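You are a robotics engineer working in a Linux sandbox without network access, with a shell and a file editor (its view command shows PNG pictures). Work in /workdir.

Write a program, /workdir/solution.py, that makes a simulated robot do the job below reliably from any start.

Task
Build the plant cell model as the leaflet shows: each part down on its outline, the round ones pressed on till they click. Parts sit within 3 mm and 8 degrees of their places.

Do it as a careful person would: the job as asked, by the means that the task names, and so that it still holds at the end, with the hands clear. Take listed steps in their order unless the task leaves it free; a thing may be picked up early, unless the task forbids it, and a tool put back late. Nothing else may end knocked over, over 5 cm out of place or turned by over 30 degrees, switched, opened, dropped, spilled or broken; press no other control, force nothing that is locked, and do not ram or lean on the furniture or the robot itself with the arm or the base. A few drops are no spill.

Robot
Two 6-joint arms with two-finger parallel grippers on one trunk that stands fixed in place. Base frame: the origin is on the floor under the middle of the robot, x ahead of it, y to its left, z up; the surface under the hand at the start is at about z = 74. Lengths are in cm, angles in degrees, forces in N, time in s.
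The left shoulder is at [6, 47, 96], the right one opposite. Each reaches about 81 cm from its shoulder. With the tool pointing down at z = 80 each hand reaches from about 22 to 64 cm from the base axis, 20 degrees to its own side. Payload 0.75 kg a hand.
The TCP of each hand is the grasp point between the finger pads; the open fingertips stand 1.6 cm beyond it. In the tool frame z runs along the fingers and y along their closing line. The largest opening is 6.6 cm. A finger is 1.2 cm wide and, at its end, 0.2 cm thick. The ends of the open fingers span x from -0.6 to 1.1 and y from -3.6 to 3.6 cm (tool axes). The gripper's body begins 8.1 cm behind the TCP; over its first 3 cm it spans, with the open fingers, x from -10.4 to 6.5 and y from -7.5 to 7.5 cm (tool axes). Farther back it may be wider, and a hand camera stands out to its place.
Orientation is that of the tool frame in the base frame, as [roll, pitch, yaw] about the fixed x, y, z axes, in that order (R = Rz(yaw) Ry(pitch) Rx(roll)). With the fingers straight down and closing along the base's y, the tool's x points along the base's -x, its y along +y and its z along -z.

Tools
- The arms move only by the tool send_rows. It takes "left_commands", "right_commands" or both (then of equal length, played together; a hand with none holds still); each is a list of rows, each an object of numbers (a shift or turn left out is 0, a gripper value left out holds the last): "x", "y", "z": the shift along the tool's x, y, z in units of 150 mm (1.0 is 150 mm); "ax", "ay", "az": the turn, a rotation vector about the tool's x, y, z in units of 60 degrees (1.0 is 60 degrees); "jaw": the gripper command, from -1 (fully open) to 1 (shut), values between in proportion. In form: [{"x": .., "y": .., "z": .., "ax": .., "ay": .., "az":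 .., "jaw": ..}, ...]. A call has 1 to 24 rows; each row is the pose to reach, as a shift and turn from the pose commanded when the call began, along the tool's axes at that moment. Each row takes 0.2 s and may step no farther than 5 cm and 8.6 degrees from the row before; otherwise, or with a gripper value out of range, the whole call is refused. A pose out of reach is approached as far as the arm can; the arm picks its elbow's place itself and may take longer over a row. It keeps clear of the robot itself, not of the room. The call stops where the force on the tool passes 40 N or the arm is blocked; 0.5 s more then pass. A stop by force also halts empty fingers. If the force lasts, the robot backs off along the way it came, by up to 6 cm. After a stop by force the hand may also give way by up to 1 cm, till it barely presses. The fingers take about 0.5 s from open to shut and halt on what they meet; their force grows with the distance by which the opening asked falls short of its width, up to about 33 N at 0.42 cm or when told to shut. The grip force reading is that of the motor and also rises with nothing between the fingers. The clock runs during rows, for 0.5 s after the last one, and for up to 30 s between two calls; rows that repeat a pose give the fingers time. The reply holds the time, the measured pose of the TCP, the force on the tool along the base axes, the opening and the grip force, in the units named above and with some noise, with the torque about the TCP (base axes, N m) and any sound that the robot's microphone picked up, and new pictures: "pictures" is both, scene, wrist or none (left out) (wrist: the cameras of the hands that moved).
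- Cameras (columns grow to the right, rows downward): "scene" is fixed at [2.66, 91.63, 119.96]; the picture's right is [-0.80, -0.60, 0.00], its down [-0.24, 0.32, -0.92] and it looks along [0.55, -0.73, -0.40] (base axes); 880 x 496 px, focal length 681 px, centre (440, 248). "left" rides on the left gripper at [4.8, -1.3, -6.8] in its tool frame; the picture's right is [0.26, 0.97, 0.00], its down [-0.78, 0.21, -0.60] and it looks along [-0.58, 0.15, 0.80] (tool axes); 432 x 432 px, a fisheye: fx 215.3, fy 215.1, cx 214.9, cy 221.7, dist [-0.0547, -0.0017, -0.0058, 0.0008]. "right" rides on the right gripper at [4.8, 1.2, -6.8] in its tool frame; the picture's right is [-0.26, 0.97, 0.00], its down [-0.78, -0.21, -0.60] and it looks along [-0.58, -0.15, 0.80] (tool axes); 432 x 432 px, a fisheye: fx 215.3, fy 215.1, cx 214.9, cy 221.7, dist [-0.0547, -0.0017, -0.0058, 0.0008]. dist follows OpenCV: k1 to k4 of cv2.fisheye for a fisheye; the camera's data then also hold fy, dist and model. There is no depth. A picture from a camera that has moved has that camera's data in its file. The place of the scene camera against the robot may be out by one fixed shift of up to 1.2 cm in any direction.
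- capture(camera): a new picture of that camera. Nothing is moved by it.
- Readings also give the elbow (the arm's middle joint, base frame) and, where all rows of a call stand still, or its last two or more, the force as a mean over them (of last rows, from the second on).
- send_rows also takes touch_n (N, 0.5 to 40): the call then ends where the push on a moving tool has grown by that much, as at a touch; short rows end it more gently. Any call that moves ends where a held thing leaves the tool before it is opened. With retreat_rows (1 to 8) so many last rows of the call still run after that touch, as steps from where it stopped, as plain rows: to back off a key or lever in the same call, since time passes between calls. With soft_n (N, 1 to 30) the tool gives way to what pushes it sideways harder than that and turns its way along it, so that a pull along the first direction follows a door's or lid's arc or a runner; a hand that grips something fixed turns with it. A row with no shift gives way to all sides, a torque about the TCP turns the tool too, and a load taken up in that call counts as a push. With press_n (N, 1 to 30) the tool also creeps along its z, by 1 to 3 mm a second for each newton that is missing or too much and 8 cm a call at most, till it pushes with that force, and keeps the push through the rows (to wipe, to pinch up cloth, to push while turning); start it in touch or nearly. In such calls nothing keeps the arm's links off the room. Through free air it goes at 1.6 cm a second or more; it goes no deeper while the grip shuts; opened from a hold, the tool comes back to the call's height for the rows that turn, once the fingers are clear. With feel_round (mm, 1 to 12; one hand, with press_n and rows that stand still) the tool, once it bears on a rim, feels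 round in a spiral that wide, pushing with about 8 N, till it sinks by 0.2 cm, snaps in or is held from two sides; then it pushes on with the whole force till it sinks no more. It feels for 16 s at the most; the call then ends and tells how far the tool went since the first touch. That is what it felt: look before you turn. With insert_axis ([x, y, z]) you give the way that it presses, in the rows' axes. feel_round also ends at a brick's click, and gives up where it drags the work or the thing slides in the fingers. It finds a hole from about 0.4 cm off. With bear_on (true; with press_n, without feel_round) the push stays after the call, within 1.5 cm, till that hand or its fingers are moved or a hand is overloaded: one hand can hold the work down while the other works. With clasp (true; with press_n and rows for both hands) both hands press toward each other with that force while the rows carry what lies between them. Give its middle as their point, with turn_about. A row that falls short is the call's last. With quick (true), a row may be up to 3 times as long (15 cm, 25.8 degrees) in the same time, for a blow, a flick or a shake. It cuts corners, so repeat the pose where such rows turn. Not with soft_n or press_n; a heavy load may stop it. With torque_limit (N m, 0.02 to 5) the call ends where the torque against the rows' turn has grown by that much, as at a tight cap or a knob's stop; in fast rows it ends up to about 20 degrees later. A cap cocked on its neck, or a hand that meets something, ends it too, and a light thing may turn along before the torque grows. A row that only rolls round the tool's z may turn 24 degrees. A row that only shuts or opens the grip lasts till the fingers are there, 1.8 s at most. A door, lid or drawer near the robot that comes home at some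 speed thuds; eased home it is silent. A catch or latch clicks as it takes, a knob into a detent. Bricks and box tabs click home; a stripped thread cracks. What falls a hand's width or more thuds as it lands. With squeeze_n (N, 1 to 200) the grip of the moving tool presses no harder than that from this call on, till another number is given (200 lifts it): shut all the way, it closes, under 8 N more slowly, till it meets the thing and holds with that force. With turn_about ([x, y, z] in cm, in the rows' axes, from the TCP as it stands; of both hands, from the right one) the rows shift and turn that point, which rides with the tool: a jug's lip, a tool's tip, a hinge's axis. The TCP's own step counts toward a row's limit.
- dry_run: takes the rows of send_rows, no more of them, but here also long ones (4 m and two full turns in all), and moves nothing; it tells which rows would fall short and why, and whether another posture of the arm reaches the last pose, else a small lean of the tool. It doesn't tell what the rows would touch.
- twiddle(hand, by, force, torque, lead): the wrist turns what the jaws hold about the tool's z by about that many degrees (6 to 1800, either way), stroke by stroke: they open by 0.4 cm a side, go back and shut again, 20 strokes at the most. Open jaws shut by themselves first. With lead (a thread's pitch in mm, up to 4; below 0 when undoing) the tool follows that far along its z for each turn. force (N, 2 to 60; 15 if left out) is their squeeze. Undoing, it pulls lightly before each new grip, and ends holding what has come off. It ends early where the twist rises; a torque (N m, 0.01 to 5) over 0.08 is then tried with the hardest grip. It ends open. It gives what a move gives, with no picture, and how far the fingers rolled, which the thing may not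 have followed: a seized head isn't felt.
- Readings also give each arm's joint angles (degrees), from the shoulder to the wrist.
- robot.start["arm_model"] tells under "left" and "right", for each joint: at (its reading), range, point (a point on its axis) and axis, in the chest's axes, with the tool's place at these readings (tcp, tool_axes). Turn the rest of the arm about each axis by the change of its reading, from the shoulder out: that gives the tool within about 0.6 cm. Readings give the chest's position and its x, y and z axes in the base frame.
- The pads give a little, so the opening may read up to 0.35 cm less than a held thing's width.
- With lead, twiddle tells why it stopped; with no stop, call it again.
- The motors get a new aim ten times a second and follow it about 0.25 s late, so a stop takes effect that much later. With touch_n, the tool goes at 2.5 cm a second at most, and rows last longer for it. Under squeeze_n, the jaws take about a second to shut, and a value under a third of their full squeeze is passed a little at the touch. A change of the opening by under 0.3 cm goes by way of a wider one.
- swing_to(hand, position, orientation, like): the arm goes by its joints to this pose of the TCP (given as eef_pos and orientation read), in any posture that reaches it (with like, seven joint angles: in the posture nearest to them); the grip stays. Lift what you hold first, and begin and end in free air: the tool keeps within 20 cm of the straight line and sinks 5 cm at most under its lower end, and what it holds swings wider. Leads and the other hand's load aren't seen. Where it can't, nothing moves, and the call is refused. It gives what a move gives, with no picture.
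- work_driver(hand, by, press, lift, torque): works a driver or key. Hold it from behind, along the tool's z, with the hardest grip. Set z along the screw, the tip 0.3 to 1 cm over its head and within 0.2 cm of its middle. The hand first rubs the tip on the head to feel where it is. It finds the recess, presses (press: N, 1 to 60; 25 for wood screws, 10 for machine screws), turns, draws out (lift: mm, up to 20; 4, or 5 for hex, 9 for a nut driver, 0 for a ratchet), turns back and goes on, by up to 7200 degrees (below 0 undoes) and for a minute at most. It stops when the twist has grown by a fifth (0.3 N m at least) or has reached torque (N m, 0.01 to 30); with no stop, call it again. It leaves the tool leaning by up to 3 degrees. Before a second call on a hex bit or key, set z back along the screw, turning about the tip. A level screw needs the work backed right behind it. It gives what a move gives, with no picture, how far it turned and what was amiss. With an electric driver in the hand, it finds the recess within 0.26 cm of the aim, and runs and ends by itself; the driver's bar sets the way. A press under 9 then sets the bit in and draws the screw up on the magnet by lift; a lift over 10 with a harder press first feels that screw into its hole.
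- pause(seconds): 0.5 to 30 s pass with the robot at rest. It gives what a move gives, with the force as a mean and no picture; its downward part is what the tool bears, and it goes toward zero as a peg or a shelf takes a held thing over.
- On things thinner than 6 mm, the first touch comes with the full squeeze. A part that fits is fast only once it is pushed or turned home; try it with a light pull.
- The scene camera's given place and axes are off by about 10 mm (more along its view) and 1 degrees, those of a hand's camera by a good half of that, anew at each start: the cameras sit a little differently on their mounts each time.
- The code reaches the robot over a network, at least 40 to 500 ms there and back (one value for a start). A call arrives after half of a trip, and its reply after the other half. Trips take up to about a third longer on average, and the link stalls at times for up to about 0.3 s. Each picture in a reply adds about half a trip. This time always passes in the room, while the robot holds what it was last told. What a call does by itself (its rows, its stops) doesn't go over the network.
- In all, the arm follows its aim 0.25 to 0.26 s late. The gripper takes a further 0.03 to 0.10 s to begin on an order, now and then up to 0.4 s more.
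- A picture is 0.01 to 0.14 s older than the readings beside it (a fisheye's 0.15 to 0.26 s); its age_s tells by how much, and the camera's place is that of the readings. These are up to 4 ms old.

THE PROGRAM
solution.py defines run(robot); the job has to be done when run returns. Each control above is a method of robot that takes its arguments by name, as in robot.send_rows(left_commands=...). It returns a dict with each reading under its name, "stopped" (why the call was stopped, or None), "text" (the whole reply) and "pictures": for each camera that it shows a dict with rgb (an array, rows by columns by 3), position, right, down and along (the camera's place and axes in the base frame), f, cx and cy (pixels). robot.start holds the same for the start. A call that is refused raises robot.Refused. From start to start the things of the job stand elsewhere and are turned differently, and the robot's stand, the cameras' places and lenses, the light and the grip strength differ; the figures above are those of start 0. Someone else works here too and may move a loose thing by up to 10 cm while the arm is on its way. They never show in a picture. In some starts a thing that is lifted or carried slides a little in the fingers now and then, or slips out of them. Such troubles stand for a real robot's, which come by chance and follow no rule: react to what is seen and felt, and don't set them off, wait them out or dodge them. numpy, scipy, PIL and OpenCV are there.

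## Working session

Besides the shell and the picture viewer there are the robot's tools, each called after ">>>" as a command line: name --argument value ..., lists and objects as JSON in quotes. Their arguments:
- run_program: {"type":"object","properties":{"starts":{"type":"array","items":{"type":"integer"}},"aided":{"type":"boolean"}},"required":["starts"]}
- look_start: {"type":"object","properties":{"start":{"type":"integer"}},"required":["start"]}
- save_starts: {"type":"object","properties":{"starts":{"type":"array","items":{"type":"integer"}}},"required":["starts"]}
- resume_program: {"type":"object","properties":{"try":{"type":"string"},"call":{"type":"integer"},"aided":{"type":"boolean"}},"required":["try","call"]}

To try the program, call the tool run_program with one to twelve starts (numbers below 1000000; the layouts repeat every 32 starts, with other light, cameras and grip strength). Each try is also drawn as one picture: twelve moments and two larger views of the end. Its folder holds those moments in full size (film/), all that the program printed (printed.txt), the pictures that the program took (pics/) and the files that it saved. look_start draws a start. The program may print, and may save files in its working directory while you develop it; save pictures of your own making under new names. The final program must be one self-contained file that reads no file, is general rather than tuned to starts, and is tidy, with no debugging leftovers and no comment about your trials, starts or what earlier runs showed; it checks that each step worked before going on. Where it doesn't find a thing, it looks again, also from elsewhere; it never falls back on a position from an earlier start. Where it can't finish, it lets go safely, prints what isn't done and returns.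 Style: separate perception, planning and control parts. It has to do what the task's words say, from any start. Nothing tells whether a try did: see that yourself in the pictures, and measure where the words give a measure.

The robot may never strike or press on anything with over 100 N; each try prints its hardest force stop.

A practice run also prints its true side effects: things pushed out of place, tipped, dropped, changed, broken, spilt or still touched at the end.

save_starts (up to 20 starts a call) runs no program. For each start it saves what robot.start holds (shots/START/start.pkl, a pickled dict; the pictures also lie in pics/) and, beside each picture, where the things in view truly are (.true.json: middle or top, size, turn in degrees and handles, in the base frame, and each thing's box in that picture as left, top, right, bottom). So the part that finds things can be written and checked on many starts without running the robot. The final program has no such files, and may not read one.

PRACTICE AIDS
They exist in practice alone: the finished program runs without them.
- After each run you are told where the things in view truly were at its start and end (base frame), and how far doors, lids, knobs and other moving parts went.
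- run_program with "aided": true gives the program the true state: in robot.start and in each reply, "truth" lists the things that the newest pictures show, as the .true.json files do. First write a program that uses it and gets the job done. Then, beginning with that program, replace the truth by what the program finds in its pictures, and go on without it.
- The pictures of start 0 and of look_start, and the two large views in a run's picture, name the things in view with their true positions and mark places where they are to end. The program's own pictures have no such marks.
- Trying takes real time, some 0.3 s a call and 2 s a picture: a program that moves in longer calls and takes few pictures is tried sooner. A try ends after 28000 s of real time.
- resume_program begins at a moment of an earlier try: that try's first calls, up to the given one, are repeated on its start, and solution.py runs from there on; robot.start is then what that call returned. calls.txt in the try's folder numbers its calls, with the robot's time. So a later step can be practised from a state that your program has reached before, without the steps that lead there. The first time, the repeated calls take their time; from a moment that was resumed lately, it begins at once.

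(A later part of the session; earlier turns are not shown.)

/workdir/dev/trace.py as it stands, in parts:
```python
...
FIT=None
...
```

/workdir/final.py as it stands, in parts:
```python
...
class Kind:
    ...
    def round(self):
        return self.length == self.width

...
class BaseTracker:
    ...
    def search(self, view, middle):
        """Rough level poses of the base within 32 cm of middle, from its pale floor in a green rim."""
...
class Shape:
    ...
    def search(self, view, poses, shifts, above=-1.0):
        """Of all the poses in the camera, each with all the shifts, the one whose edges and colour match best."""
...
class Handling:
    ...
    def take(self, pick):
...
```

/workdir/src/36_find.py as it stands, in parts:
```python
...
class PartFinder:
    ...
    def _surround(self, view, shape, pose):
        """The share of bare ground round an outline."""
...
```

>>> run_program --starts '[3,4,12,13]' --aided true

```text
start 3: the program ran to its end; ended at 962 s after 426 calls; force stops 0; side effects: none; picture: runs/033_start3/film.png
truly, at the start (base frame, cm): cell base middle [42.5, 0.4, 75.3], turned -10.0 degrees; blue vacuole middle [51.9, -30.2, 75.9], turned -67.0 degrees; green chloroplast middle [44.1, -43.6, 74.9], turned -156.0 degrees; green chloroplast middle [41.2, 37.5, 75.5], turned -87.0 degrees; green chloroplast middle [58.0, -18.5, 75.5], turned -32.0 degrees; orange mitochondrion middle [63.8, 17.2, 74.9], turned -104.0 degrees; orange mitochondrion middle [42.3, -30.8, 75.5], turned 121.0 degrees; orange mitochondrion middle [34.4, 25.8, 74.9], turned 136.0 degrees; pink golgi body middle [65.1, -39.8, 74.9], turned 86.0 degrees; teal reticulum middle [45.2, 25.9, 75.5], turned -26.0 degrees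; yellow reticulum middle [68.9, 31.8, 74.9], turned -77.0 degrees; purple nucleus middle [69.1, 41.9, 75.4], turned -18.0 degrees; red vesicle middle [52.5, 30.3, 75.5], turned -33.0 degrees; red vesicle middle [64.0, -12.4, 74.9], turned -62.0 degrees; white starch grain middle [36.6, -18.2, 75.0], turned 74.0 degrees; black nucleolus middle [55.8, 25.0, 75.4], turned -34.0 degrees
truly, at the end (base frame, cm): cell base middle [39.7, -0.1, 75.3], turned -10.0 degrees; blue vacuole middle [51.9, -30.2, 75.9], turned -67.0 degrees; green chloroplast middle [44.1, -43.6, 74.9], turned -156.0 degrees; green chloroplast middle [41.2, 37.5, 75.5], turned -87.0 degrees; green chloroplast middle [58.0, -18.5, 75.5], turned -32.0 degrees; orange mitochondrion middle [63.8, 17.2, 74.9], turned -104.0 degrees; orange mitochondrion middle [42.3, -30.8, 75.5], turned 121.0 degrees; orange mitochondrion middle [34.4, 25.8, 74.9], turned 136.0 degrees; pink golgi body middle [39.3, -6.8, 76.9], turned 180.0 degrees; teal reticulum middle [30.4, -2.0, 76.9], turned 162.0 degrees; yellow reticulum middle [68.9, 31.8, 74.9], turned -77.0 degrees; purple nucleus middle [69.1, 41.9, 75.4], turned -18.0 degrees; red vesicle middle [35.6, -3.6, 76.9], turned -123.0 degrees; red vesicle middle [64.0, -12.4, 74.9], turned -62.0 degrees; white starch grain middle [36.8, 4.1, 77.0], turned 140.0 degrees; black nucleolus middle [50.0, 31.0, 75.4], turned 162.0 degrees
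Not in place: vesicle, yellow reticulum, mitochondrion, mitochondrion, mitochondrion, chloroplast, chloroplast, chloroplast, nucleus, nucleolus, vacuole

start 4: the program ran to its end; ended at 1096 s after 520 calls; force stops 0; side effects: none; picture: runs/033_start4/film.png
truly, at the start (base frame, cm): cell base middle [51.0, -7.0, 75.3], turned -90.0 degrees; blue vacuole middle [61.0, -39.8, 75.9], turned -88.0 degrees; green chloroplast middle [31.4, -37.8, 74.9], turned -11.0 degrees; green chloroplast middle [51.9, 25.9, 75.5], turned 119.0 degrees; green chloroplast middle [35.0, -18.5, 74.9], turned -126.0 degrees; orange mitochondrion middle [33.6, 18.8, 74.9], turned -99.0 degrees; orange mitochondrion middle [29.5, -30.6, 74.9], turned -99.0 degrees; orange mitochondrion middle [44.6, 14.6, 75.5], turned 132.0 degrees; pink golgi body middle [40.7, -50.7, 74.9], turned 15.0 degrees; teal reticulum middle [43.3, 27.1, 75.5], turned -88.0 degrees; yellow reticulum middle [29.9, 11.5, 74.9], turned 53.0 degrees; purple nucleus middle [60.4, 24.7, 76.0], turned 126.0 degrees; red vesicle middle [48.2, 31.6, 75.5], turned -170.0 degrees; red vesicle middle [65.5, -22.0, 74.9], turned 92.0 degrees; white starch grain middle [52.4, -27.6, 75.6], turned -48.0 degrees; black nucleolus middle [47.1, 24.2, 75.4], turned 152.0 degrees
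truly, at the end (base frame, cm): cell base middle [37.0, -7.5, 75.3], turned -91.0 degrees; blue vacuole middle [61.6, -39.4, 75.9], turned -88.0 degrees; green chloroplast middle [44.6, -3.4, 76.9], turned 97.0 degrees; green chloroplast middle [52.6, 25.9, 75.5], turned 119.0 degrees; green chloroplast middle [36.4, -27.7, 74.9], turned 107.0 degrees; orange mitochondrion middle [33.6, 18.8, 74.9], turned -99.0 degrees; orange mitochondrion middle [29.5, -30.6, 74.9], turned -99.0 degrees; orange mitochondrion middle [45.3, 14.7, 75.5], turned 132.0 degrees; pink golgi body middle [30.5, -8.2, 76.9], turned -80.0 degrees; teal reticulum middle [44.0, 27.1, 75.5], turned -88.0 degrees; yellow reticulum middle [50.5, 18.5, 75.5], turned -120.0 degrees; purple nucleus middle [61.1, 24.7, 76.0], turned 126.0 degrees; red vesicle middle [32.8, -4.1, 76.9], turned 177.0 degrees; red vesicle middle [65.5, -22.0, 74.9], turned 92.0 degrees; white starch grain middle [40.6, -3.9, 77.0], turned 92.0 degrees; black nucleolus middle [47.8, 23.3, 75.4], turned 13.0 degrees
Not in place: vesicle, yellow reticulum, teal reticulum, mitochondrion, mitochondrion, mitochondrion, chloroplast, chloroplast, nucleus, nucleolus, vacuole

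start 12: the program ran to its end; ended at 1208 s after 570 calls; force stops 1, the hardest at 40 N; side effects: none; picture: runs/033_start12/film.png
truly, at the start (base frame, cm): cell base middle [52.5, 3.4, 75.3], turned -92.0 degrees; blue vacuole middle [55.9, -40.7, 75.3], turned -2.0 degrees; green chloroplast middle [29.9, -32.0, 74.9], turned 31.0 degrees; green chloroplast middle [30.2, 13.1, 74.9], turned 131.0 degrees; green chloroplast middle [57.3, -25.1, 75.5], turned 78.0 degrees; orange mitochondrion middle [28.2, 25.0, 74.9], turned -167.0 degrees; orange mitochondrion middle [44.1, -40.4, 74.9], turned -156.0 degrees; orange mitochondrion middle [54.9, 40.1, 75.5], turned 50.0 degrees; pink golgi body middle [55.1, -33.9, 75.5], turned 4.0 degrees; teal reticulum middle [57.1, 30.2, 75.5], turned 119.0 degrees; yellow reticulum middle [42.1, 26.7, 75.5], turned 83.0 degrees; purple nucleus middle [67.0, 32.4, 75.4], turned -168.0 degrees; red vesicle middle [34.3, 35.6, 74.9], turned 71.0 degrees; red vesicle middle [60.0, -17.3, 75.5], turned 173.0 degrees; white starch grain middle [31.0, 4.7, 75.0], turned -31.0 degrees; black nucleolus middle [47.3, 33.5, 75.4], turned 50.0 degrees
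truly, at the end (base frame, cm): cell base middle [47.1, 4.1, 75.3], turned -91.0 degrees; blue vacuole middle [55.9, -40.7, 75.3], turned -2.0 degrees; green chloroplast middle [29.9, -32.0, 74.9], turned 31.0 degrees; green chloroplast middle [30.2, 13.1, 74.9], turned 131.0 degrees; green chloroplast middle [57.3, -25.1, 75.5], turned 78.0 degrees; orange mitochondrion middle [54.5, 14.0, 76.9], turned -61.0 degrees; orange mitochondrion middle [44.1, -40.4, 74.9], turned -156.0 degrees; orange mitochondrion middle [54.8, 40.2, 75.5], turned 50.0 degrees; pink golgi body middle [55.1, -33.9, 75.5], turned 4.0 degrees; teal reticulum middle [43.7, 12.9, 76.9], turned -99.0 degrees; yellow reticulum middle [42.0, 26.8, 75.5], turned 83.0 degrees; purple nucleus middle [67.0, 32.4, 75.4], turned -168.0 degrees; red vesicle middle [43.0, 7.6, 76.9], turned 87.0 degrees; red vesicle middle [60.0, -17.3, 75.5], turned 173.0 degrees; white starch grain middle [50.8, 7.6, 77.0], turned -142.0 degrees; black nucleolus middle [41.4, 39.2, 75.4], turned -57.0 degrees
Not in place: vesicle, yellow reticulum, golgi body, mitochondrion, mitochondrion, chloroplast, chloroplast, chloroplast, nucleus, nucleolus, vacuole

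start 13: the program ran to its end; ended at 790 s after 381 calls; force stops 0; side effects: none; picture: runs/033_start13/film.png
truly, at the start (base frame, cm): cell base middle [49.4, 0.9, 75.3], turned -89.0 degrees; blue vacuole middle [60.1, -21.5, 75.9], turned -103.0 degrees; green chloroplast middle [29.7, -31.1, 74.9], turned -68.0 degrees; green chloroplast middle [37.7, 45.0, 74.9], turned 63.0 degrees; green chloroplast middle [49.6, -44.6, 74.9], turned -16.0 degrees; orange mitochondrion middle [27.8, 30.7, 74.9], turned 142.0 degrees; orange mitochondrion middle [39.2, -41.2, 74.9], turned 130.0 degrees; orange mitochondrion middle [58.3, 35.4, 75.5], turned 110.0 degrees; pink golgi body middle [59.3, -33.1, 75.5], turned 74.0 degrees; teal reticulum middle [58.5, 27.6, 75.5], turned 87.0 degrees; yellow reticulum middle [43.2, 45.2, 74.9], turned -21.0 degrees; purple nucleus middle [52.4, 32.9, 76.0], turned -177.0 degrees; red vesicle middle [66.3, 34.0, 74.9], turned 166.0 degrees; red vesicle middle [54.8, -31.3, 75.5], turned 80.0 degrees; white starch grain middle [49.9, -22.1, 75.6], turned -114.0 degrees; black nucleolus middle [29.6, 11.3, 74.8], turned 140.0 degrees
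truly, at the end (base frame, cm): cell base middle [37.6, 1.3, 75.3], turned -88.0 degrees; blue vacuole middle [60.1, -21.5, 75.9], turned -103.0 degrees; green chloroplast middle [45.0, 5.7, 76.9], turned -81.0 degrees; green chloroplast middle [37.7, 45.0, 74.9], turned 63.0 degrees; green chloroplast middle [49.6, -44.6, 74.9], turned -16.0 degrees; orange mitochondrion middle [27.8, 30.7, 74.9], turned 142.0 degrees; orange mitochondrion middle [39.2, -41.2, 74.9], turned 130.0 degrees; orange mitochondrion middle [58.3, 35.4, 75.5], turned 110.0 degrees; pink golgi body middle [59.3, -33.1, 75.5], turned 74.0 degrees; teal reticulum middle [33.8, 10.0, 76.9], turned -96.0 degrees; yellow reticulum middle [43.2, 45.2, 74.9], turned -21.0 degrees; purple nucleus middle [52.4, 32.9, 76.0], turned -177.0 degrees; red vesicle middle [66.3, 34.0, 74.9], turned 166.0 degrees; red vesicle middle [33.3, 4.6, 76.9], turned -121.0 degrees; white starch grain middle [41.1, 5.0, 77.0], turned -94.0 degrees; black nucleolus middle [44.2, 33.3, 75.4], turned 34.0 degrees
Not in place: vesicle, yellow reticulum, golgi body, mitochondrion, mitochondrion, mitochondrion, chloroplast, chloroplast, nucleus, nucleolus, vacuole
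```

```bash
cd /workdir; for s in 3 4 12 13; do echo == $s; grep "TOPPLED" runs/033_start$s/log.txt | awk '{printf "%s %s %s; ",$4,$5,$6}'; echo; awk '/HARNESS now/{f=1} f' runs/033_start$s/log.txt | grep "HARNESS\|SETBACK\|LOOK\|!" | grep -v "snap" | cut -c1-120 | sed 's/SETBACK take/!/; s/ doesn.t rest as it seemed to/ FORM/; s/(.*) TRUE//'; done; grep -B6 -A6 "! send_rows.*force\|! send_rows.*40" runs/033_start12/log.txt | cut -c1-140 | head -30
```

```text
== 3
teal reticulum 90; teal reticulum 180; golgi body 90; starch grain 90; nucleolus 90 (33.7,14.8,74.00; vesicle 90 (45.4,31.0,74.60; 
 156  388 HARNESS now teal reticulum  [44.9, 26.5] z74.6 y-18 l180
 159  398 ! the teal reticulum FORM
 205  500 HARNESS done teal reticulum True 3
 205  500 HARNESS now golgi body  [43.8, -20.6] z74.5 y165 l90
 208  509 ! the golgi body FORM
 268  621 HARNESS done golgi body True 2
 268  621 HARNESS now starch grain  [35.0, -14.8] z73.7 y-18 l90
 270  627 ! the starch grain FORM
 294  680 ! the grip on the starch grain didn't hold
 341  775 HARNESS done starch grain True 4
 341  775 HARNESS now nucleolus  [34.8, 15.0] z73.6 y17 l90
 344  784 ! the nucleolus FORM
 373  854 HARNESS upright TRUE [50.0, 31.0] z74.6 y162 l0
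 373  854 HARNESS done nucleolus False 3
 373  854 HARNESS now vesicle  [45.4, 31.0] z74.4 y15 l90
 375  858 ! the vesicle FORM
 425  957 HARNESS done vesicle True 2
== 4
chloroplast 90 (44.5,-33.9,74.60; chloroplast 180 (48.2,-38.7,74.60; golgi body 90; starch grain 90; nucleolus 90 (38.0,22.8,74.00; vesicle 90 (32.8,10.9,74.00; 
 200  453 HARNESS now chloroplast  [48.7, -38.4] z74.6 y-179 l180
 202  459 ! the chloroplast FORM
 258  565 HARNESS done chloroplast True 3
 258  565 HARNESS now golgi body  [48.2, -29.9] z74.5 y-57 l90
 261  576 ! the golgi body FORM
 277  619 ! the golgi body FORM
 299  666 ! the grip on the golgi body didn't hold
 332  725 HARNESS done golgi body True 6
 332  725 HARNESS now starch grain  [36.6, -51.3] z73.6 y-178 l90
 335  734 ! the starch grain FORM
 376  813    ! send_rows it sank and bears again, or is held from two sides 
 389  839    ! send_rows it sank and bears again, or is held from two sides 
 399  855    ! send_rows it sank and bears again, or is held from two sides 
 409  872    ! send_rows it sank and bears again, or is held from two sides 
 425  898    ! send_rows it sank and bears again, or is held from two sides 
 428  900 SETBACK run the starch grain wouldn't go down
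 454  955 HARNESS done starch grain True 3
 454  955 HARNESS now nucleolus  [38.3, 23.3] z73.7 y-133 l85
 457  963 ! the nucleolus FORM
 485 1025 HARNESS upright TRUE [47.8, 23.3] z74.6 y13 l0
 485 1025 HARNESS done nucleolus False 3
 485 1025 HARNESS now vesicle  [33.1, 11.8] z73.7 y76 l90
 487 1028 ! the vesicle FORM
 519 1091 HARNESS done vesicle True 2
== 12
mitochondrion 90 (34.4,21.7,74.00; mitochondrion 180 (30.6,20.9,74.00; teal reticulum 90; starch grain 90; nucleolus 90 (46.8,33.1,74.60; vesicle 90 (42.8,33.2,74.60; 
 176  395 HARNESS now mitochondrion  [30.8, 20.2] z74.0 y29 l180
 179  405 ! the mitochondrion FORM
 234  524    ! send_rows the force on the tool passed its limit at 40 N (th 
 237  528 ! the fingers didn't get round the mitochondrion
 254  551 ! the fingers didn't get round the mitochondrion
 269  572 ! the fingers didn't get round the mitochondrion
 299  628 HARNESS done mitochondrion True 9
 299  628 HARNESS now teal reticulum  [32.1, 26.9] z74.0 y-2 l90
 301  634 ! the teal reticulum FORM
 304  643 ! the teal reticulum has moved
 345  720 HARNESS done teal reticulum True 3
 345  720 HARNESS now starch grain  [45.4, 39.1] z74.2 y83 l90
 348  729 ! the starch grain FORM
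 348  729 SETBACK _move_part the starch grain is out of reach
 402  834 HARNESS done starch grain True 4
 402  834 HARNESS now nucleolus  [48.9, 33.3] z74.6 y-163 l180
 425  894    ! send_rows the force on the tool changed by as much as was as 
 433  909    ! send_rows it sank and bears again, or is held from two sides 
 444  934    ! send_rows it sank and bears again, or is held from two sides 
 455  956    ! send_rows it sank and bears again, or is held from two sides 
 473  989    ! send_rows it sank and bears again, or is held from two sides 
 484 1023    ! send_rows the force on the tool changed by as much as was as 
 487 1026 SETBACK run the nucleolus wouldn't go down
 494 1044 ! the nucleolus FORM
 525 1117 HARNESS upright TRUE [41.4, 39.2] z74.6 y-57 l0
 525 1117 HARNESS done nucleolus False 4
 525 1117 HARNESS now vesicle  [43.1, 33.5] z74.6 y88 l90
 527 1121 ! the vesicle FORM
 568 1198 HARNESS done vesicle True 2
== 13
chloroplast 90 (44.2,-32.3,74.60; chloroplast 180 (34.9,-34.9,74.00; teal reticulum 90; starch grain 90; nucleolus 90 (45.4,25.0,74.60; vesicle 90 (43.1,-23.3,74.60; 
 166  365 HARNESS now chloroplast  [35.6, -34.4] z74.0 y43 l180
 170  377 ! the chloroplast FORM
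 231  496 HARNESS done chloroplast True 3
 231  496 HARNESS now teal reticulum  [61.8, 17.5] z74.0 y-149 l90
 235  508 ! the teal reticulum FORM
 268  564 HARNESS done teal reticulum True 2
 268  564 HARNESS now starch grain  [46.3, -29.3] z74.0 y95 l114
 272  577 ! the starch grain FORM
 275  585 ! the starch grain FORM
 324  676 HARNESS done starch grain True 4
 324  676 HARNESS now nucleolus  [46.6, 25.4] z74.2 y-164 l90
 327  685 ! the nucleolus FORM
 341  716 HARNESS upright TRUE [44.2, 33.3] z74.6 y34 l0
 341  716 HARNESS done nucleolus False 2
 341  716 HARNESS now vesicle  [43.0, -22.6] z74.3 y-15 l90
 344  723 ! the vesicle FORM
 380  785 HARNESS done vesicle True 2
 221  496     settle [ 0.01 -0.05  0.28]
 222  496     stand _surround [-0.02 -0.01 -0.02  0.07] 0.85 (36.3,21.8,73.98 y-119 l0) TRUE [36.5, 21.3] z74.0 y150 l90
 224  499     stand _close_on [ 0.01 -0.08 -0.   -0.9 ] 0.97 (36.5,21.7,73.98 y-120 l0) TRUE [36.6, 21.2] z74.0 y150 l90
 225  501   held [1.31 0.08 2.33] gap 3.21
 225  501 SET (36.0,22.0,74.80 y135 l68) h-44 t-33
 230  514 TAKE mitochondrion left (36.8,21.3,74.00 y-136 l0) h44 t10 skew 0 gap 3.7/0.62 cost 0.4
 234  524    ! send_rows the force on the tool passed its limit at 40 N (th 
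 235  524     stand _surround [-0.04 -0.09 -0.06 -0.39] 0.97 (37.2,20.5,74.00 y-135 l0) TRUE [37.5, 20.1] z74.0 y45 l0
 237  528 SETBACK take the fingers didn't get round the mitochondrion
 237  528 TAKE mitochondrion left (37.3,20.5,74.06 y-134 l0) h46 t10 skew 0 gap 2.8/0.62 cost 3.1
 243  536     stand _surround [-0.05  0.02 -0.06 -0.12] 0.97 (37.3,20.5,73.99 y-135 l0) TRUE [37.5, 20.1] z74.0 y45 l0
 245  540     settle [ 0.1  -0.07  0.63]
 246  540     stand _surround [-0.   -0.01 -0.02  0.24] 0.97 (37.3,20.5,73.98 y-134 l0) TRUE [37.5, 20.1] z74.0 y45 l0
--
 420  870     settle [-0.03  0.04 -0.05]
 421  870     inhand [ 0.   -0.    0.01 -0.07  0.03  0.  ] 0.97
 421  870     sight [-0.21 -0.11  1.23 -0.13  0.09 -0.32] 325 0.85
 421  870     hover [-0.06 -0.04 -0.  ]
 422  873     lower 1 [0.18 0.08 0.02] [-7.7, 5.1, -2.1]
 423  875     lower 0 [-0.1  -0.08 -0.16] [1.1, -1.0, -2.3]
 425  894    ! send_rows the force on the tool changed by as much as was as 
 425  894     feel 12 []
 428  897     inhand [ 0.    0.    0.01 -0.04  0.03  0.  ] 1.00
 428  897     sight [-1.13  0.35  0.8  -1.19  1.97 -1.49] 316 0.83
 429  900     settle [-0.   -0.01 -0.06]
 430  900     inhand [-0.   -0.    0.   -0.03  0.03  0.  ] 1.00
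 430  900     sight [-0.11 -0.04  1.   -0.1   0.04 -0.14] 319 0.84
--
 479  997     settle [-0.01 -0.03 -0.01]
 480  997     inhand [-0.    0.01 -0.02  0.1  -0.01 -0.  ] 0.97
```

```bash
cd /workdir; awk '$1>=332 && $1<=455' runs/033_start4/log.txt | grep -v "settle\|hover" | cut -c1-150 | head -70; cd dev; RAW=1 python3 rec.py 033_start12 3 1.2 232 235 246; cp ../v/r.png ../v/r1.png;  python3 rec.py 033_start4 3 1.2 362 370 377; python3 -c "
import cv2,numpy as np
cv2.imwrite('/workdir/v/r.png',np.vstack([cv2.imread('/workdir/v/r1.png'),cv2.imread('/workdir/v/r.png')]))"
```

```text
 332  725     seat 0.95
 332  725   OK 5 TRUE [30.5, -8.2] z76.0 y-80 l0 slot[-0.1  0.1] 0
 332  725 HARNESS done golgi body True 6
 332  725 HARNESS now starch grain (34.9,-51.0,74.00 y-90 l0) TRUE [36.6, -51.3] z73.6 y-178 l90
 332  725 TAKE starch grain right (35.6,-51.2,73.75 y-0 l0) h-15 t0 skew -0 gap 4.2/0.38 cost 0.1
 335  734 SETBACK take the starch grain doesn't rest as it seemed to
 335  734 TAKE ~90starch grain right (35.9,-51.5,73.81 y-89 l0) h91 t50 skew 0 gap 4.2/0.38 cost 3.6
 341  748     stand _surround [ 0.92 -0.28  0.42 -4.13] 0.86 (36.0,-51.2,74.27 y-90 l0) TRUE [36.6, -51.3] z73.6 y-178 l90
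 344  752     stand _surround [-0.08  0.05  0.01  2.45] 0.91 (36.1,-51.0,74.26 y-88 l0) TRUE [36.6, -51.3] z73.6 y-178 l90
 346  755     stand _close_on [-0.02  0.03  0.01  0.79] 0.80 (36.1,-51.0,74.26 y-87 l0) TRUE [36.6, -51.3] z73.6 y-179 l90
 347  757   held [ 1.1  -0.03  1.81] gap 2.11
 347  757 SET (44.0,-30.0,75.62 y-135 l84) h45 t-34
 352  770 TAKE starch grain right (44.7,-29.3,74.60 y-45 l0) h75 t0 skew -0 gap 4.2/0.38 cost 0.0
 356  777     stand _surround [ 0.04  0.02  0.09 -0.25] 0.73 (44.7,-29.2,74.59 y-45 l0) TRUE [45.1, -28.9] z74.6 y95 l0
 358  780     stand _close_on [ 0.02 -0.08  0.13  0.42] 0.82 (44.6,-29.2,74.73 y-44 l0) TRUE [45.0, -28.9] z74.6 y95 l0
 359  782   held [0.42 0.02 1.65] gap 2.04
 359  782 FIT 0 h-62 t-0
 362  790     inhand [ 0.01  0.02 -0.07  0.08  0.07 -0.  ] 0.92
 362  790     sight [ 0.09  0.11  3.21  0.09  0.09 -0.12] 426 0.92
 367  797     inhand [ 0.    0.01 -0.04  0.04  0.03 -0.  ] 0.64
 367  797     sight [-0.07 -0.08  1.    0.02 -0.18  0.29] 360 0.89
 368  800     lower 1 [0.09 0.1  0.61] [-8.6, -10.9, -0.4]
 369  802     lower 1 [0.04 0.07 0.54] [-4.7, -5.7, -3.7]
 371  804     inhand [-0.02  0.03 -0.    3.49  1.64 -0.02] 0.85
 371  804     sight [-0.15  0.04  1.34  3.36  1.5   0.07] 377 0.91
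 373  806     inhand [ 0.   -0.01  0.01 -0.11 -0.08  0.  ] 0.62
 373  806     sight [-0.16 -0.18  1.4  -0.22 -0.18 -0.07] 372 0.89
 374  809     lower 1 [0.   0.05 0.39] [-8.5, -9.0, -0.7]
 375  811     lower 0 [0.   0.02 0.  ] [-6.3, -8.5, 1.4]
 376  813    ! send_rows it sank and bears again, or is held from two sides 
 376  813     feel 14 [[0.01, 0.01, -0.02]]
 379  816     inhand [-0.02  0.    0.02 -0.08 -0.05  0.  ] 0.68
 379  816     sight [ 0.13  0.31  2.72  1.03 -0.93 -0.18] 417 0.92
 384  823     inhand [ 0.01 -0.    0.   -0.07 -0.04 -0.  ] 0.59
 384  823     sight [-0.03 -0.06  1.17  0.   -0.49 -0.04] 369 0.89
 386  826     inhand [ 0.01 -0.   -0.01 -0.06 -0.04  0.  ] 0.67
 386  826     sight [-0.09 -0.08  1.11 -0.18 -0.31  0.06] 366 0.89
 387  828     lower 1 [0.03 0.12 0.34] [10.3, 11.8, -1.5]
 388  830     lower 0 [-0.03  0.05  0.01] [3.9, 5.8, 4.8]
 389  839    ! send_rows it sank and bears again, or is held from two sides 
 389  839     feel 16 [[-0.1, 0.0, 0.03]]
 392  842     inhand [-0.02  0.02 -0.02  0.06  0.05 -0.  ] 0.82
 392  842     sight [-0.17  0.12  3.03 -0.14  1.15 -0.7 ] 439 0.92
 395  846     inhand [-0.   -0.01  0.02 -0.13 -0.08  0.  ] 0.74
 395  846     sight [-0.11 -0.14  1.35  0.02 -0.45  0.03] 375 0.89
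 396  849     lower 1 [0.03 0.05 0.55] [-8.3, -10.7, -1.3]
 397  851     lower 1 [0.02 0.03 0.44] [11.2, 11.3, 0.5]
 398  853     lower 0 [0.02 0.05 0.05] [-8.9, -11.7, -0.5]
 399  855    ! send_rows it sank and bears again, or is held from two sides 
 399  855     feel 18 [[0.05, 0.05, -0.06]]
 402  858     inhand [-0.    0.01 -0.02  0.03  0.04  0.  ] 0.75
 402  858     sight [-0.06  0.07  2.95  0.38 -0.43 -0.31] 438 0.92
 406  864     inhand [-0.   -0.01  0.04 -0.15 -0.09  0.  ] 0.62
 406  864     sight [-0.09 -0.17  1.34 -0.28 -0.28 -0.05] 371 0.89
 407  867     lower 1 [0.03 0.05 0.33] [-3.2, -5.1, -3.4]
 408  869     lower 0 [-0.03  0.02  0.04] [-2.1, -2.8, 1.5]
 409  872    ! send_rows it sank and bears again, or is held from two sides 
 409  872     feel 20 [[-0.01, -0.01, 0.01]]
 412  875     inhand [ 0.    0.01 -0.04  0.09  0.07 -0.  ] 0.82
 412  875     sight [-0.03  0.11  2.96  0.68 -0.65 -0.08] 440 0.92
 417  883     inhand [ 0.01  0.02 -0.02  0.02  0.03 -0.  ] 0.70
 417  883     sight [-0.24 -0.16  1.46 -0.04  0.26 -0.1 ] 380 0.90
 422  890     inhand [ 0.01  0.   -0.02 -0.03 -0.    0.  ] 0.57
 422  890     sight [-0.15 -0.18  1.26 -0.21  0.01  0.07] 369 0.89
 423  893     lower 1 [0.04 0.06 0.25] [0.5, 1.8, -1.1]
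 424  895     lower 0 [-0.04 -0.03 -0.05] [-0.3, -0.9, 3.6]
 425  898    ! send_rows it sank and bears again, or is held from two sides 
 425  898     feel 22 [[0.0, 0.0, 0.0]]
 428  900     inhand [-0.01  0.01 -0.    0.02  0.03  0.  ] 0.80
 428  900     sight [-0.1   0.09  2.99  0.62 -0.31  0.12] 443 0.92
```

View /workdir/v/r.png

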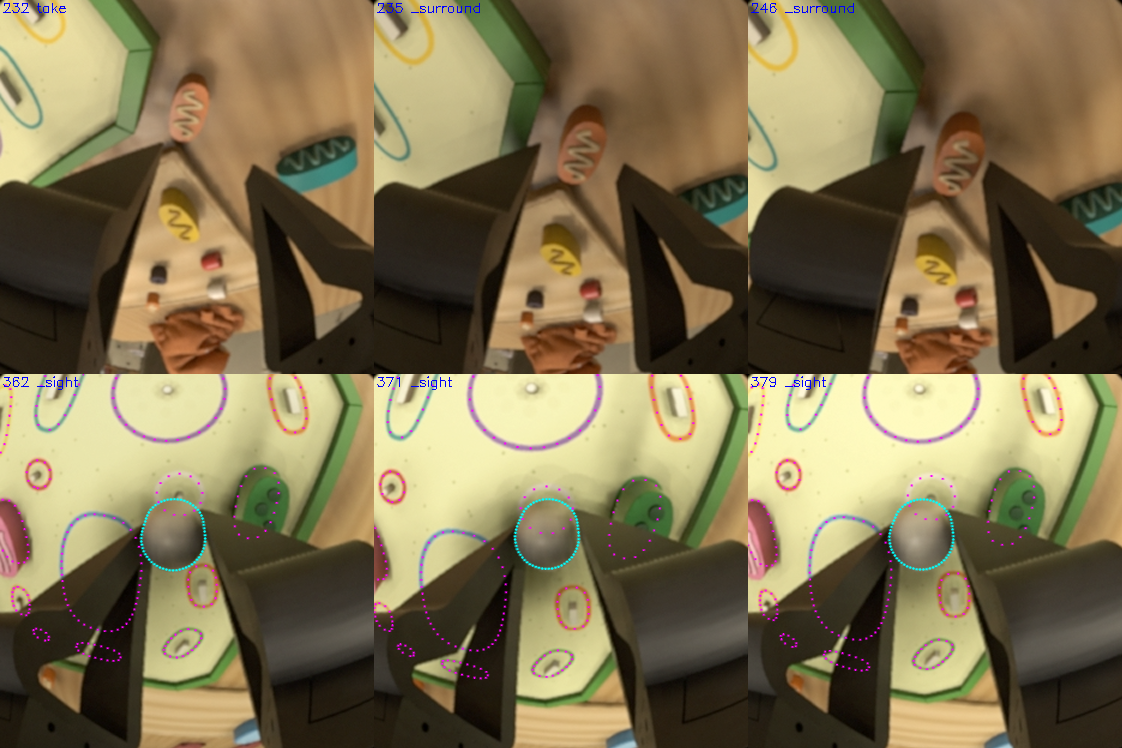

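```bash
cd /workdir/dev; cat > hd.py <<'E'
import glob,re,numpy as np
rows=[]
for f in sorted(glob.glob('/workdir/runs/02[0-7]_*/log.txt')+glob.glob('/workdir/runs/03[1-3]_*/log.txt')):
    cur=None
    for l in open(f):
        m=re.search(r'TAKE (\S+).* t(-?\d+) skew',l)
        if m: take=(m[1],int(m[2]))
        m=re.search(r'held \[(.*)\] gap',l)
        if m: held=np.array(m[1].split(),float); cur=None
        if ' FIT ' in l and take[0] in('starch','vesicle','nucleolus','nucleus'):
            t=np.radians(take[1]); h=min((held[2]-1.6)*np.cos(t)+(held[0]-x)*np.sin(t) for x in(-.17,.82))
            cur=[take[0],take[1],h,0,0,f[14:27]]; rows.append(cur)
        if cur and 'lower 0' in l: cur[3]+=1
        if cur and "wouldn't go down" in l: cur[4]=1
for k in('starch','vesicle','nucleolus'):
    R=[r for r in rows if r[0]==k]
    for a,b in((-1,0),(0,.08),(.08,.15),(.15,.25),(.25,.4),(.4,2)):
        S=[r for r in R if a<=r[2]<b]; print(k,a,b,len(S),'pushes>1:',sum(r[3]>1 for r in S),'jam',[r[5] for r in S if r[4]])
E
python3 hd.py
```

```text
starch -1 0 0 pushes>1: 0 jam []
starch 0 0.08 3 pushes>1: 1 jam ['033_start4/lo']
starch 0.08 0.15 2 pushes>1: 0 jam []
starch 0.15 0.25 18 pushes>1: 0 jam []
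starch 0.25 0.4 28 pushes>1: 0 jam []
starch 0.4 2 24 pushes>1: 0 jam []
vesicle -1 0 7 pushes>1: 0 jam []
vesicle 0 0.08 6 pushes>1: 1 jam []
vesicle 0.08 0.15 10 pushes>1: 1 jam []
vesicle 0.15 0.25 19 pushes>1: 0 jam []
vesicle 0.25 0.4 67 pushes>1: 1 jam []
vesicle 0.4 2 42 pushes>1: 0 jam []
nucleolus -1 0 0 pushes>1: 0 jam []
nucleolus 0 0.08 0 pushes>1: 0 jam []
nucleolus 0.08 0.15 1 pushes>1: 0 jam []
nucleolus 0.15 0.25 5 pushes>1: 0 jam []
nucleolus 0.25 0.4 28 pushes>1: 0 jam []
nucleolus 0.4 2 33 pushes>1: 1 jam ['033_start12/l']
```

```bash
cd /workdir/dev; cat > hd2.py <<'E'
import glob,re,numpy as np
D=[];stops=[]
for f in sorted(glob.glob('/workdir/runs/02[0-7]_*/log.txt')+glob.glob('/workdir/runs/031_*/log.txt')):
    t=None; last=None
    for l in open(f):
        m=re.search(r'TAKE .*?\((-?[\d.]+),(-?[\d.]+),',l)
        if m: t=np.array([float(m[1]),float(m[2])]); last=l; d=None; pend=None
        if 'passed its limit' in l: pend=l; stops.append([f[14:27],l[:10],last and last[10:].strip()[:95],d])
        m=re.search(r'stand _surround.*?\((-?[\d.]+),(-?[\d.]+),',l)
        if m and t is not None:
            d=np.linalg.norm(t-[float(m[1]),float(m[2])]); D.append(d); t=None
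            if pend: stops[-1][3]=('on descent',round(d,1))
D=np.array(D); print(len(D),[(x,round((D>x).mean(),3)) for x in(.4,.6,.8,1,1.2)])
for s in stops: print(*s)
E
python3 hd2.py
```

```text
1266 [(0.4, np.float64(0.127)), (0.6, np.float64(0.039)), (0.8, np.float64(0.017)), (1, np.float64(0.008)), (1.2, np.float64(0.002))]
025_start114/  266  575  TAKE mitochondrion left (64.9,15.3,74.26 y8 l0) h-7 t30 skew -15 gap 4.0/0.62 cost 4.9 0.36055512754639174
```

```bash
cd /workdir; cat dev/stress.py; cat dev/dropstat.py | head -30; grep -l "left the tool" runs/0[12]*/log.txt runs/03*/log.txt 2>/dev/null; sed -n 1,219p src/70_arm.py
```

```text
# ---- development only: ploughed parts and my own low drops ----
LIMIT=1000; RNG=None; DROPS=0
_best=PullPlanner.best
PullPlanner.best=lambda s: replace(_best(s),blockers=())
def _rng(arm):
    global RNG
    if RNG is None: RNG=np.random.default_rng(int(abs(arm.joints).sum()*1000)%9999)
    return RNG
def _drop(load):
    arm=load.arm; R.p('DROPPED',load.kind.name); arm.grip(min(load.width+1,6.6)); arm.move(raised(arm.tool,4)); arm.grip(0); arm.stopped='the held thing left the tool'
_carry=Handling.carry
def _c(s,load,pose):
    if not hasattr(load,'tried'):
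        load.tried=1
        if _rng(load.arm).random()<.08:
            load.arm.move(shifted(load.arm.tool,(.5,.5,1.3))); _drop(load); s.check(load)
    return _carry(s,load,pose)
Handling.carry=_c
_enter=Fitting._enter
def _e(s):
    global DROPS
    if DROPS<2 and not hasattr(s,'tried') and _rng(s.arm).random()<.12:
        DROPS+=1; s.arm.move(shifted(s.arm.tool,(*RNG.normal(0,.5,2),-.2))); _drop(s.load); s.handling.check(s.load)
    s.tried=1
    return _enter(s)
Fitting._enter=_e
def _build(s):
    global DROP,RNG,BLD
    BLD=s; RNG=np.random.default_rng(int(s.arms[0].joints.sum()*1000)%9999)
    s.hands.wake(); s.survey.run(); force=RNG.random()<.5; R.p('FORCE',force)
    for part in list(s.bench.loose_parts):
        try:
            slot=RNG.choice([x for x in SLOTS if x.kind==part.kind]); route=Route(s.arms,s.bench,slot,part); pick=route.pick(part,s.hands.active)
            if pick.cost>9: continue
            load=s.handling.take(pick); arm=load.arm
            if force:
                arm.move(raised(arm.tool,5))
                sp=route.spots; sp=sp[np.argsort(abs(np.linalg.norm(sp[:,:2]-arm.kinematics.shoulder[:2],axis=1)-42)+.2*np.linalg.norm(sp-arm.tool[:3,3],axis=1))[0]]
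                h=arm.heading_to(sp); best=min(((strain(arm,T),i,T) for i,T in enumerate(frame(sp+(0,0,5.5),tool_axes(h+a,0)@turn(r)) for a in(-90,-45,0,45,90) for r in([(50,0,0),(-50,0,0)] if not part.kind.round else [(0,50,0),(0,-50,0),(50,0,0),(-50,0,0)]))))
                s.hands.go(arm,frame(sp+(0,0,9),tool_axes(heading_of(best[2]),0))); arm.move(raised(best[2],3)); arm.move(best[2]); arm.grip(load.width+1.5); arm.move(raised(arm.tool,4))
            else:
                put=route.put(arm,load.held,True); DROP=load.width
                try: s.handling.carry(load,raised(put.pose,3.2))
                except Slipped: pass
                DROP=None; arm.grip(6.6)
            at=load.pose[:3,3]; s.bench.parts=[p for p in s.bench.parts if apart(p.pose,load.pose)>1]
            for sw in(0,60,-60):
                s.hands.look_at(np.r_[at[:2],75],sw)
                ts=[t for t in R.truth or [] if part.kind.name in t['name']]
                if ts:
                    t=min(ts,key=lambda t:np.linalg.norm(np.array(t['centre'][:2])-at[:2])); 
                    if sw==0: R.p('LANDED',part.kind.name,np.array(t['centre'])-(*at[:2],0),'tilt',t['tilt'],'onbase',off_base(s.bench.base,np.array(t['centre']))<0)
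                    at=np.array(t['centre']); _note('landed',part.kind.name,t)
            s.bench.parts.append(Part(part.kind,level_frame(*at[:2],s.bench.ground(at),0)))
        except Setback as e: R.p('skip',e)
Builder.build=_build
runs/019_start103/log.txt
runs/020_start143/log.txt
runs/021_start53/log.txt
runs/024_start130/log.txt
runs/024_start135/log.txt
# ======================================================================
# Control: one arm
# ======================================================================

@dataclass
class Ear:
    """Counts the round parts that are home, by the sounds with which they snap on and pop off."""
    clicks: int = 0

    def listen(self, reply):
        heard = reply.get("heard") or ""
        self.clicks += heard.count("snap") - heard.count("pop")


class Arm:
    """Moves one hand between true poses, allowing for the sag and friction of its joints."""

    SAG = np.array([0.0, 1.49, 0.34, 0.35, 0.15, 0.0])
    FRICTION = np.array([0.15, 0.35, 0.24, 0.18, 0.28, 0.18])
    LOADED_FRICTION = np.array([0.0, 0.9, 0.24, 0.0, 0.0, 0.0])
    ROW_UNITS = {"x": 15, "y": 15, "z": 15, "ax": 60, "ay": 60, "az": 60}
    ROWS_PER_CALL = 24

    def __init__(self, robot, side, ear):
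        start, picture = robot.start, robot.start["pictures"][side]
        self.robot, self.side, self.outward = robot, side, 1 if side == "left" else -1
        self.kinematics = Kinematics(start["arm_model"][side], np.array(start["chest position"]))
        self.lens = Lens(picture)
        self.ear, self.trim = ear, np.zeros(6)
        self._note(start)
        left, _, right = np.linalg.svd(np.array([picture["right"], picture["down"], picture["along"]]).T)
        self.model = ArmModel(self.kinematics, inverse(self.read_pose) @ frame(picture["position"], left @ right))
        self.aim, self.aim_known = self.read_pose, False

    def _note(self, reply):
        axes = Rotation.from_euler("xyz", reply[self.side + "_orientation"], degrees=True).as_matrix()
        self.read_pose = frame(reply[self.side + "_eef_pos"], axes)
        self.joints = self.kinematics.inverse(self.read_pose)
        angles = np.delete(reply[self.side + "_joint angles"], 2)
        if angles[2] < 35 or angles[4] < 8:
            self.joints = angles
        self.gap = reply[self.side + "_finger_gap"]
        self.stopped = reply.get("stopped") or next((key for key in reply if "out of reach" in key), None)
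        self.ear.listen(reply)

    @property
    def tool(self):
        return self.model.tool(self.joints)

    @property
    def camera(self):
        return self.model.camera(self.joints)

    def heading_to(self, point):
        return bearing(point[:2] - self.kinematics.shoulder[:2])

    def shoot(self, base):
        rgb = self.robot.capture(camera=self.side)["pictures"][self.side]["rgb"]
        return View(rgb, self.lens, self.camera, Fingers(self.model.mount, self.gap), base)

    def _sag(self, joints):
        leverage = self.kinematics.leverage(joints)
        return self.SAG * leverage + self.trim, self.FRICTION + self.LOADED_FRICTION * abs(leverage)

    def _play(self, commands, gap=None, **options):
        """Sends commanded joint angles as rows; False if the robot stopped on the way."""
        poses = []
        for pose in map(self.kinematics.forward, commands):
            last = poses[-1] if poses else self.aim
            step = twist_of(inverse(last) @ pose)
            count = int(max(np.linalg.norm(step[:3]) / 4.8, np.linalg.norm(step[3:]) / 8.4)) + 1
            poses += [last @ twist(step * k / count) for k in range(1, count + 1)]
        for first in range(0, len(poses), self.ROWS_PER_CALL):
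            batch = poses[first:first + self.ROWS_PER_CALL]
            if not self._send([twist_of(inverse(self.aim) @ pose) for pose in batch], gap, **options):
                return False
            self.aim = batch[-1]
        return True

    def _send(self, steps, gap=None, **options):
        rows = [{key: float(value / size) for (key, size), value in zip(self.ROW_UNITS.items(), step)}
                for step in steps]
        if gap is not None:
            rows = [dict(row, jaw=float(np.clip(1 - 2 * gap / WIDEST_GAP, -1, 1))) for row in rows]
        return self._call(self.robot.send_rows, **{self.side + "_commands": rows}, **options)

    def _call(self, control, **arguments):
        try:
            self._note(control(**arguments))
        except self.robot.Refused as refusal:
            self.stopped = str(refusal)
            return False
        if self.stopped:
            self._lose_aim()
        return not self.stopped

    def _lose_aim(self):
        """After a stop or a press, the commanded pose is known only roughly."""
        self.aim, self.aim_known = self.kinematics.forward(self.joints - self._sag(self.joints)[0]), False

    def follow(self, path, gap=None, free=False):
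        """Goes through joint angles, each joint led by its friction, and eases the lead off at the end.

        In free air, what is left over trims the next commands.
        """
        commands, last, lead = [], self.joints, 0
        for joints in path:
            sag, friction = self._sag(joints)
            lead = lead if joints is last else friction * np.clip((joints - last) / 0.04, -1, 1)
            commands.append(joints - sag + lead)
            last = joints
        commands += commands[-1:] * 2 + [last - sag]
        idle = np.ptp([self.joints, *path], axis=0) < 1e-6
        arrived = self._play(np.where(idle, self.kinematics.inverse(self.aim), commands), gap)
        if arrived and free:
            self.trim = np.clip(self.trim + 0.4 * np.clip(self.joints - last, -0.5, 0.5), -0.8, 0.8)
        return arrived

    def line(self, start, end, step):
        shift, swing = end[:3, 3] - start[:3, 3], turn_of(end[:3, :3] @ start[:3, :3].T)
        count = int(max(np.linalg.norm(shift) / step, np.linalg.norm(swing) / 7.5)) + 1
        return [self.model.joints(frame(start[:3, 3] + shift * k / count, turn(swing * k / count) @ start[:3, :3]))
                for k in range(1, count + 1)]

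    def move(self, pose, step=1.5, free=False):
        return self.follow(self.line(self.tool, pose, step), free=free)

    def _rates(self, point):
        """Shift of a point of the tool, and turn of the tool, per degree of each joint."""
        jacobian = self.kinematics.jacobian(self.joints)
        return jacobian[:3] + np.radians(np.cross(jacobian[3:].T, self.tool[:3, :3] @ point)).T, jacobian[3:]

    def _creep(self, change, distance, free=False):
        shares = np.linspace(0, 1, int(distance / 0.3) + 2)[1:]
        return self.follow([self.joints + share * change for share in shares], free=free)

    def nudge(self, pose, point, free=True):
        """Brings a point of the tool to where a pose nearby has it, by the joints that move most finely."""
        tool, (shifts, swings) = self.tool, self._rates(point)
        shift, swing = carry(pose, point) - carry(tool, point), turn_of(pose[:3, :3] @ tool[:3, :3].T)
        for used in ([3, 4, 5], [1, 3, 4, 5], [0, 1, 4, 5]):
            change = np.zeros(6)
            change[used] = np.linalg.lstsq(np.vstack([5 * shifts[:2], shifts[2], swings[2]])[:, used],
                                           np.r_[5 * shift[:2], shift[2], swing[2]], rcond=None)[0]
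            if abs(shifts[2] @ change - shift[2]) < 0.1 and np.linalg.norm(swings @ change - swing) < 1.5:
                return self._creep(change, np.linalg.norm(shift), free)
        return self.move(pose, 0.4, free)

    def sinking_way(self, point):
        """The line, per cm of height, on which the shoulder alone moves a point of the tool."""
        way = self._rates(point)[0][:, 1]
        return way / way[2]

    def sink(self, point, depth):
        """Lowers a point of the tool by the shoulder alone, so that friction can't bend its way."""
        return self._creep(-depth / self._rates(point)[0][2, 1] * np.eye(6)[1], depth)

    def settle(self, pose, point, tolerance, tries=5):
        """Brings a point of the tool into place, within a tolerance as seen from above."""
        for _ in range(tries):
            miss = carry(pose, point) - carry(self.tool, point)
            if np.linalg.norm(miss * (1, 1, 0.4)) < tolerance:
                break
            if not (self.nudge(pose, point) if np.linalg.norm(miss) < 0.6 else self.move(pose, 0.8, free=True)):
                return False
        return True

    def arc(self, start, end):
        """Tool poses from one to another by way of the joints, with the height on a straight ramp."""
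        first, last = self.model.joints(start), self.model.joints(end)
        count = int(max(np.linalg.norm(end[:3, 3] - start[:3, 3]) / 3.5, abs(last - first).max() / 7.0)) + 1
        shares = np.linspace(0, 1, count + 1)
        poses = np.array([self.model.tool(first + share * (last - first)) for share in shares])
        poses[:, 2, 3] = start[2, 3] + shares * (end[2, 3] - start[2, 3])
        return poses

    def travel(self, goal, height, gap=None):
        """Rises to a clear height, goes over and comes straight down to the goal."""
        up, over = (raised(end, max(height - end[2, 3], 0)) for end in (self.tool, goal))
        if not self.aim_known:
            self.move(raised(up, 1))
            self.swing(self.tool)
        path = self.line(self.tool, up, 1.8)
        path += path[-1:] + [self.model.joints(pose) for pose in self.arc(up, over)[1:]]
        if over[2, 3] > goal[2, 3] + 0.2:
            path += path[-1:] + self.line(over, goal, 1.8)
        self.trim = self.trim / 2
        if self.follow(path, gap, free=True):
            return True
        if "out of reach" in self.stopped and self.tool[2, 3] > height - 1.5:
            self.move(raised(self.tool, 5))
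            return self.swing(raised(over, 5)) and self.follow(self.line(self.tool, goal, 1.8), gap)
        return False

    def swing(self, pose):
        """Goes by the joints through free air; afterwards the commanded pose is known again."""
        joints = self.model.joints(pose)
        command = joints - self.SAG * self.kinematics.leverage(joints)
        aim = self.kinematics.forward(command)
        angles = Rotation.from_matrix(aim[:3, :3]).as_euler("xyz", degrees=True)
        if self._call(self.robot.swing_to, hand=self.side, position=aim[:3, 3].tolist(), orientation=angles.tolist(),
                      like=np.insert(command, 2, 0).tolist()):
            self.aim, self.aim_known, self.trim = aim, True, np.zeros(6)
        return not self.stopped

    def feel_in(self, force):
        """Presses straight down, and feels round for the way in if the load doesn't sink at once.

        If that doesn't end in a stop, the arm is left sprung against the work; the stop at a light touch eases it.
        """
        down = self.read_pose[:3, :3].T @ (0, 0, -1)
        if self._send([np.zeros(6)], press_n=force, feel_round=5, insert_axis=down.tolist()):
            self._send([np.r_[depth * down, 0, 0, 0] for depth in (0.2, 0.4, 0.6, 0.8)], touch_n=1)
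        self._lose_aim()

    def grip(self, gap, squeeze=200):
        return self._send([np.zeros(6)], gap, squeeze_n=squeeze)
```

```bash
cd /workdir; for r in 019_start103 020_start143 021_start53 024_start130 024_start135; do echo == $r; grep -B3 -A4 "left the tool" runs/$r/log.txt | grep -v "settle\|stand _c" | cut -c1-130 | head -16; tail -1 runs/$r/log.txt; done
```

```text
== 019_start103
 711 1541   held [0.6  0.04 2.6 ] gap 5.12
 711 1541 FIT 14 h91 t10
 712 1543    ! send_rows the held thing left the tool; the commanded pose i 
 714 1546 SETBACK check the vacuole slipped out
 714 1546 LOOK FOR vacuole
 720 1557 TAKE vacuole right (60.9,-29.7,74.57 y83 l0) h83 t10 skew 0 gap 6.6/0.8 cost 0.4
 724 1565     stand _surround [ 0.02 -0.   -0.   -0.14] 0.89 (61.0,-29.7,74.55 y83 l0) TRUE [61.5, -30.0] z74.6 y83 l0
 727 1570   held [0.54 0.03 2.22] gap 5.13
 727 1570 FIT 14 h90 t10
 728 1573    ! send_rows the held thing left the tool; the commanded pose i 
 730 1576 SETBACK check the vacuole slipped out
 730 1576 LOOK FOR vacuole
 734 1582 TAKE vacuole right (57.9,-22.1,74.55 y80 l0) h80 t10 skew 0 gap 6.6/0.8 cost 0.3
 739 1591     stand _surround [ 0.02  0.01 -0.01 -0.04] 0.90 (57.8,-23.1,74.56 y86 l0) TRUE [58.4, -23.4] z74.6 y85 l0
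 767 1645 END placed 15 real 2066 cpu 322 pics 251
== 020_start143
  87  194   held [0.33 0.05 1.87] gap 1.74
  87  194 SET (44.0,26.0,74.60 y75 l0) h75 t0
 100  222    ! send_rows the held thing left the tool; the commanded pose i 
 104  226 SETBACK pull_base the cell base didn't come along
 104  226 pull 15.7 left []
 118  254 pulled (37.4,4.7,76.00 y-91 l0)
 118  254 TAKE starch grain right (36.3,-15.9,73.86 y45 l0) h-45 t25 skew 0 gap 4.2/0.38 cost 2.1
 548  984 END placed 15 real 1380 cpu 134 pics 166
== 021_start53
 103  207   held [0.34 0.01 1.78] gap 1.68
 103  207 SET (28.0,14.0,74.00 y-60 l0) h-61 t0
 116  235    ! send_rows the held thing left the tool; the commanded pose i 
 120  240 SETBACK pull_base the cell base didn't come along
 120  240 pull 15.3 right []
 134  265 pulled (37.2,-6.3,76.00 y-92 l0)
 134  265 TAKE starch grain right (35.8,-29.8,73.91 y-165 l0) h15 t10 skew 0 gap 4.2/0.38 cost 0.2
 501  820 END placed 15 real 1191 cpu 44 pics 155
== 024_start130
 264  476     lower 1 [-0.02 -0.02  0.54] [1.2, -3.4, 1.8]
 266  478     inhand [-0.26 -0.   -0.67 -0.05  6.24  0.26] 0.81
 266  478     sight [-0.23 -0.07  0.35  0.6   7.15  0.22] 220 0.85
 267  480    ! send_rows the held thing left the tool; the commanded pose i 
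 269  481 SETBACK check the mitochondrion slipped out
 269  481 TAKE mitochondrion left (79.7,31.8,74.32 y38 l0) h-7 t55 skew -45 gap 4.8/0.62 cost 30.1
 273  490 SETBACK take the mitochondrion wasn't seen where it was
 569 1108 END placed 8 real 1440 cpu 110 pics 207
== 024_start135
 468  759   held [0.55 0.01 2.52] gap 5.1
 468  759 FIT 14 h91 t10
 469  761    ! send_rows the held thing left the tool; the commanded pose i 
 471  763 SETBACK check the vacuole slipped out
 471  763 LOOK FOR vacuole
 475  768 TAKE vacuole right (59.2,-29.4,74.52 y83 l0) h83 t10 skew 0 gap 6.6/0.8 cost 4.8
 479  775     stand _surround [-0.01 -0.01 -0.   -0.15] 0.85 (59.2,-29.5,74.52 y83 l0) 
 518  836 END placed 15 real 1141 cpu 45 pics 158
```

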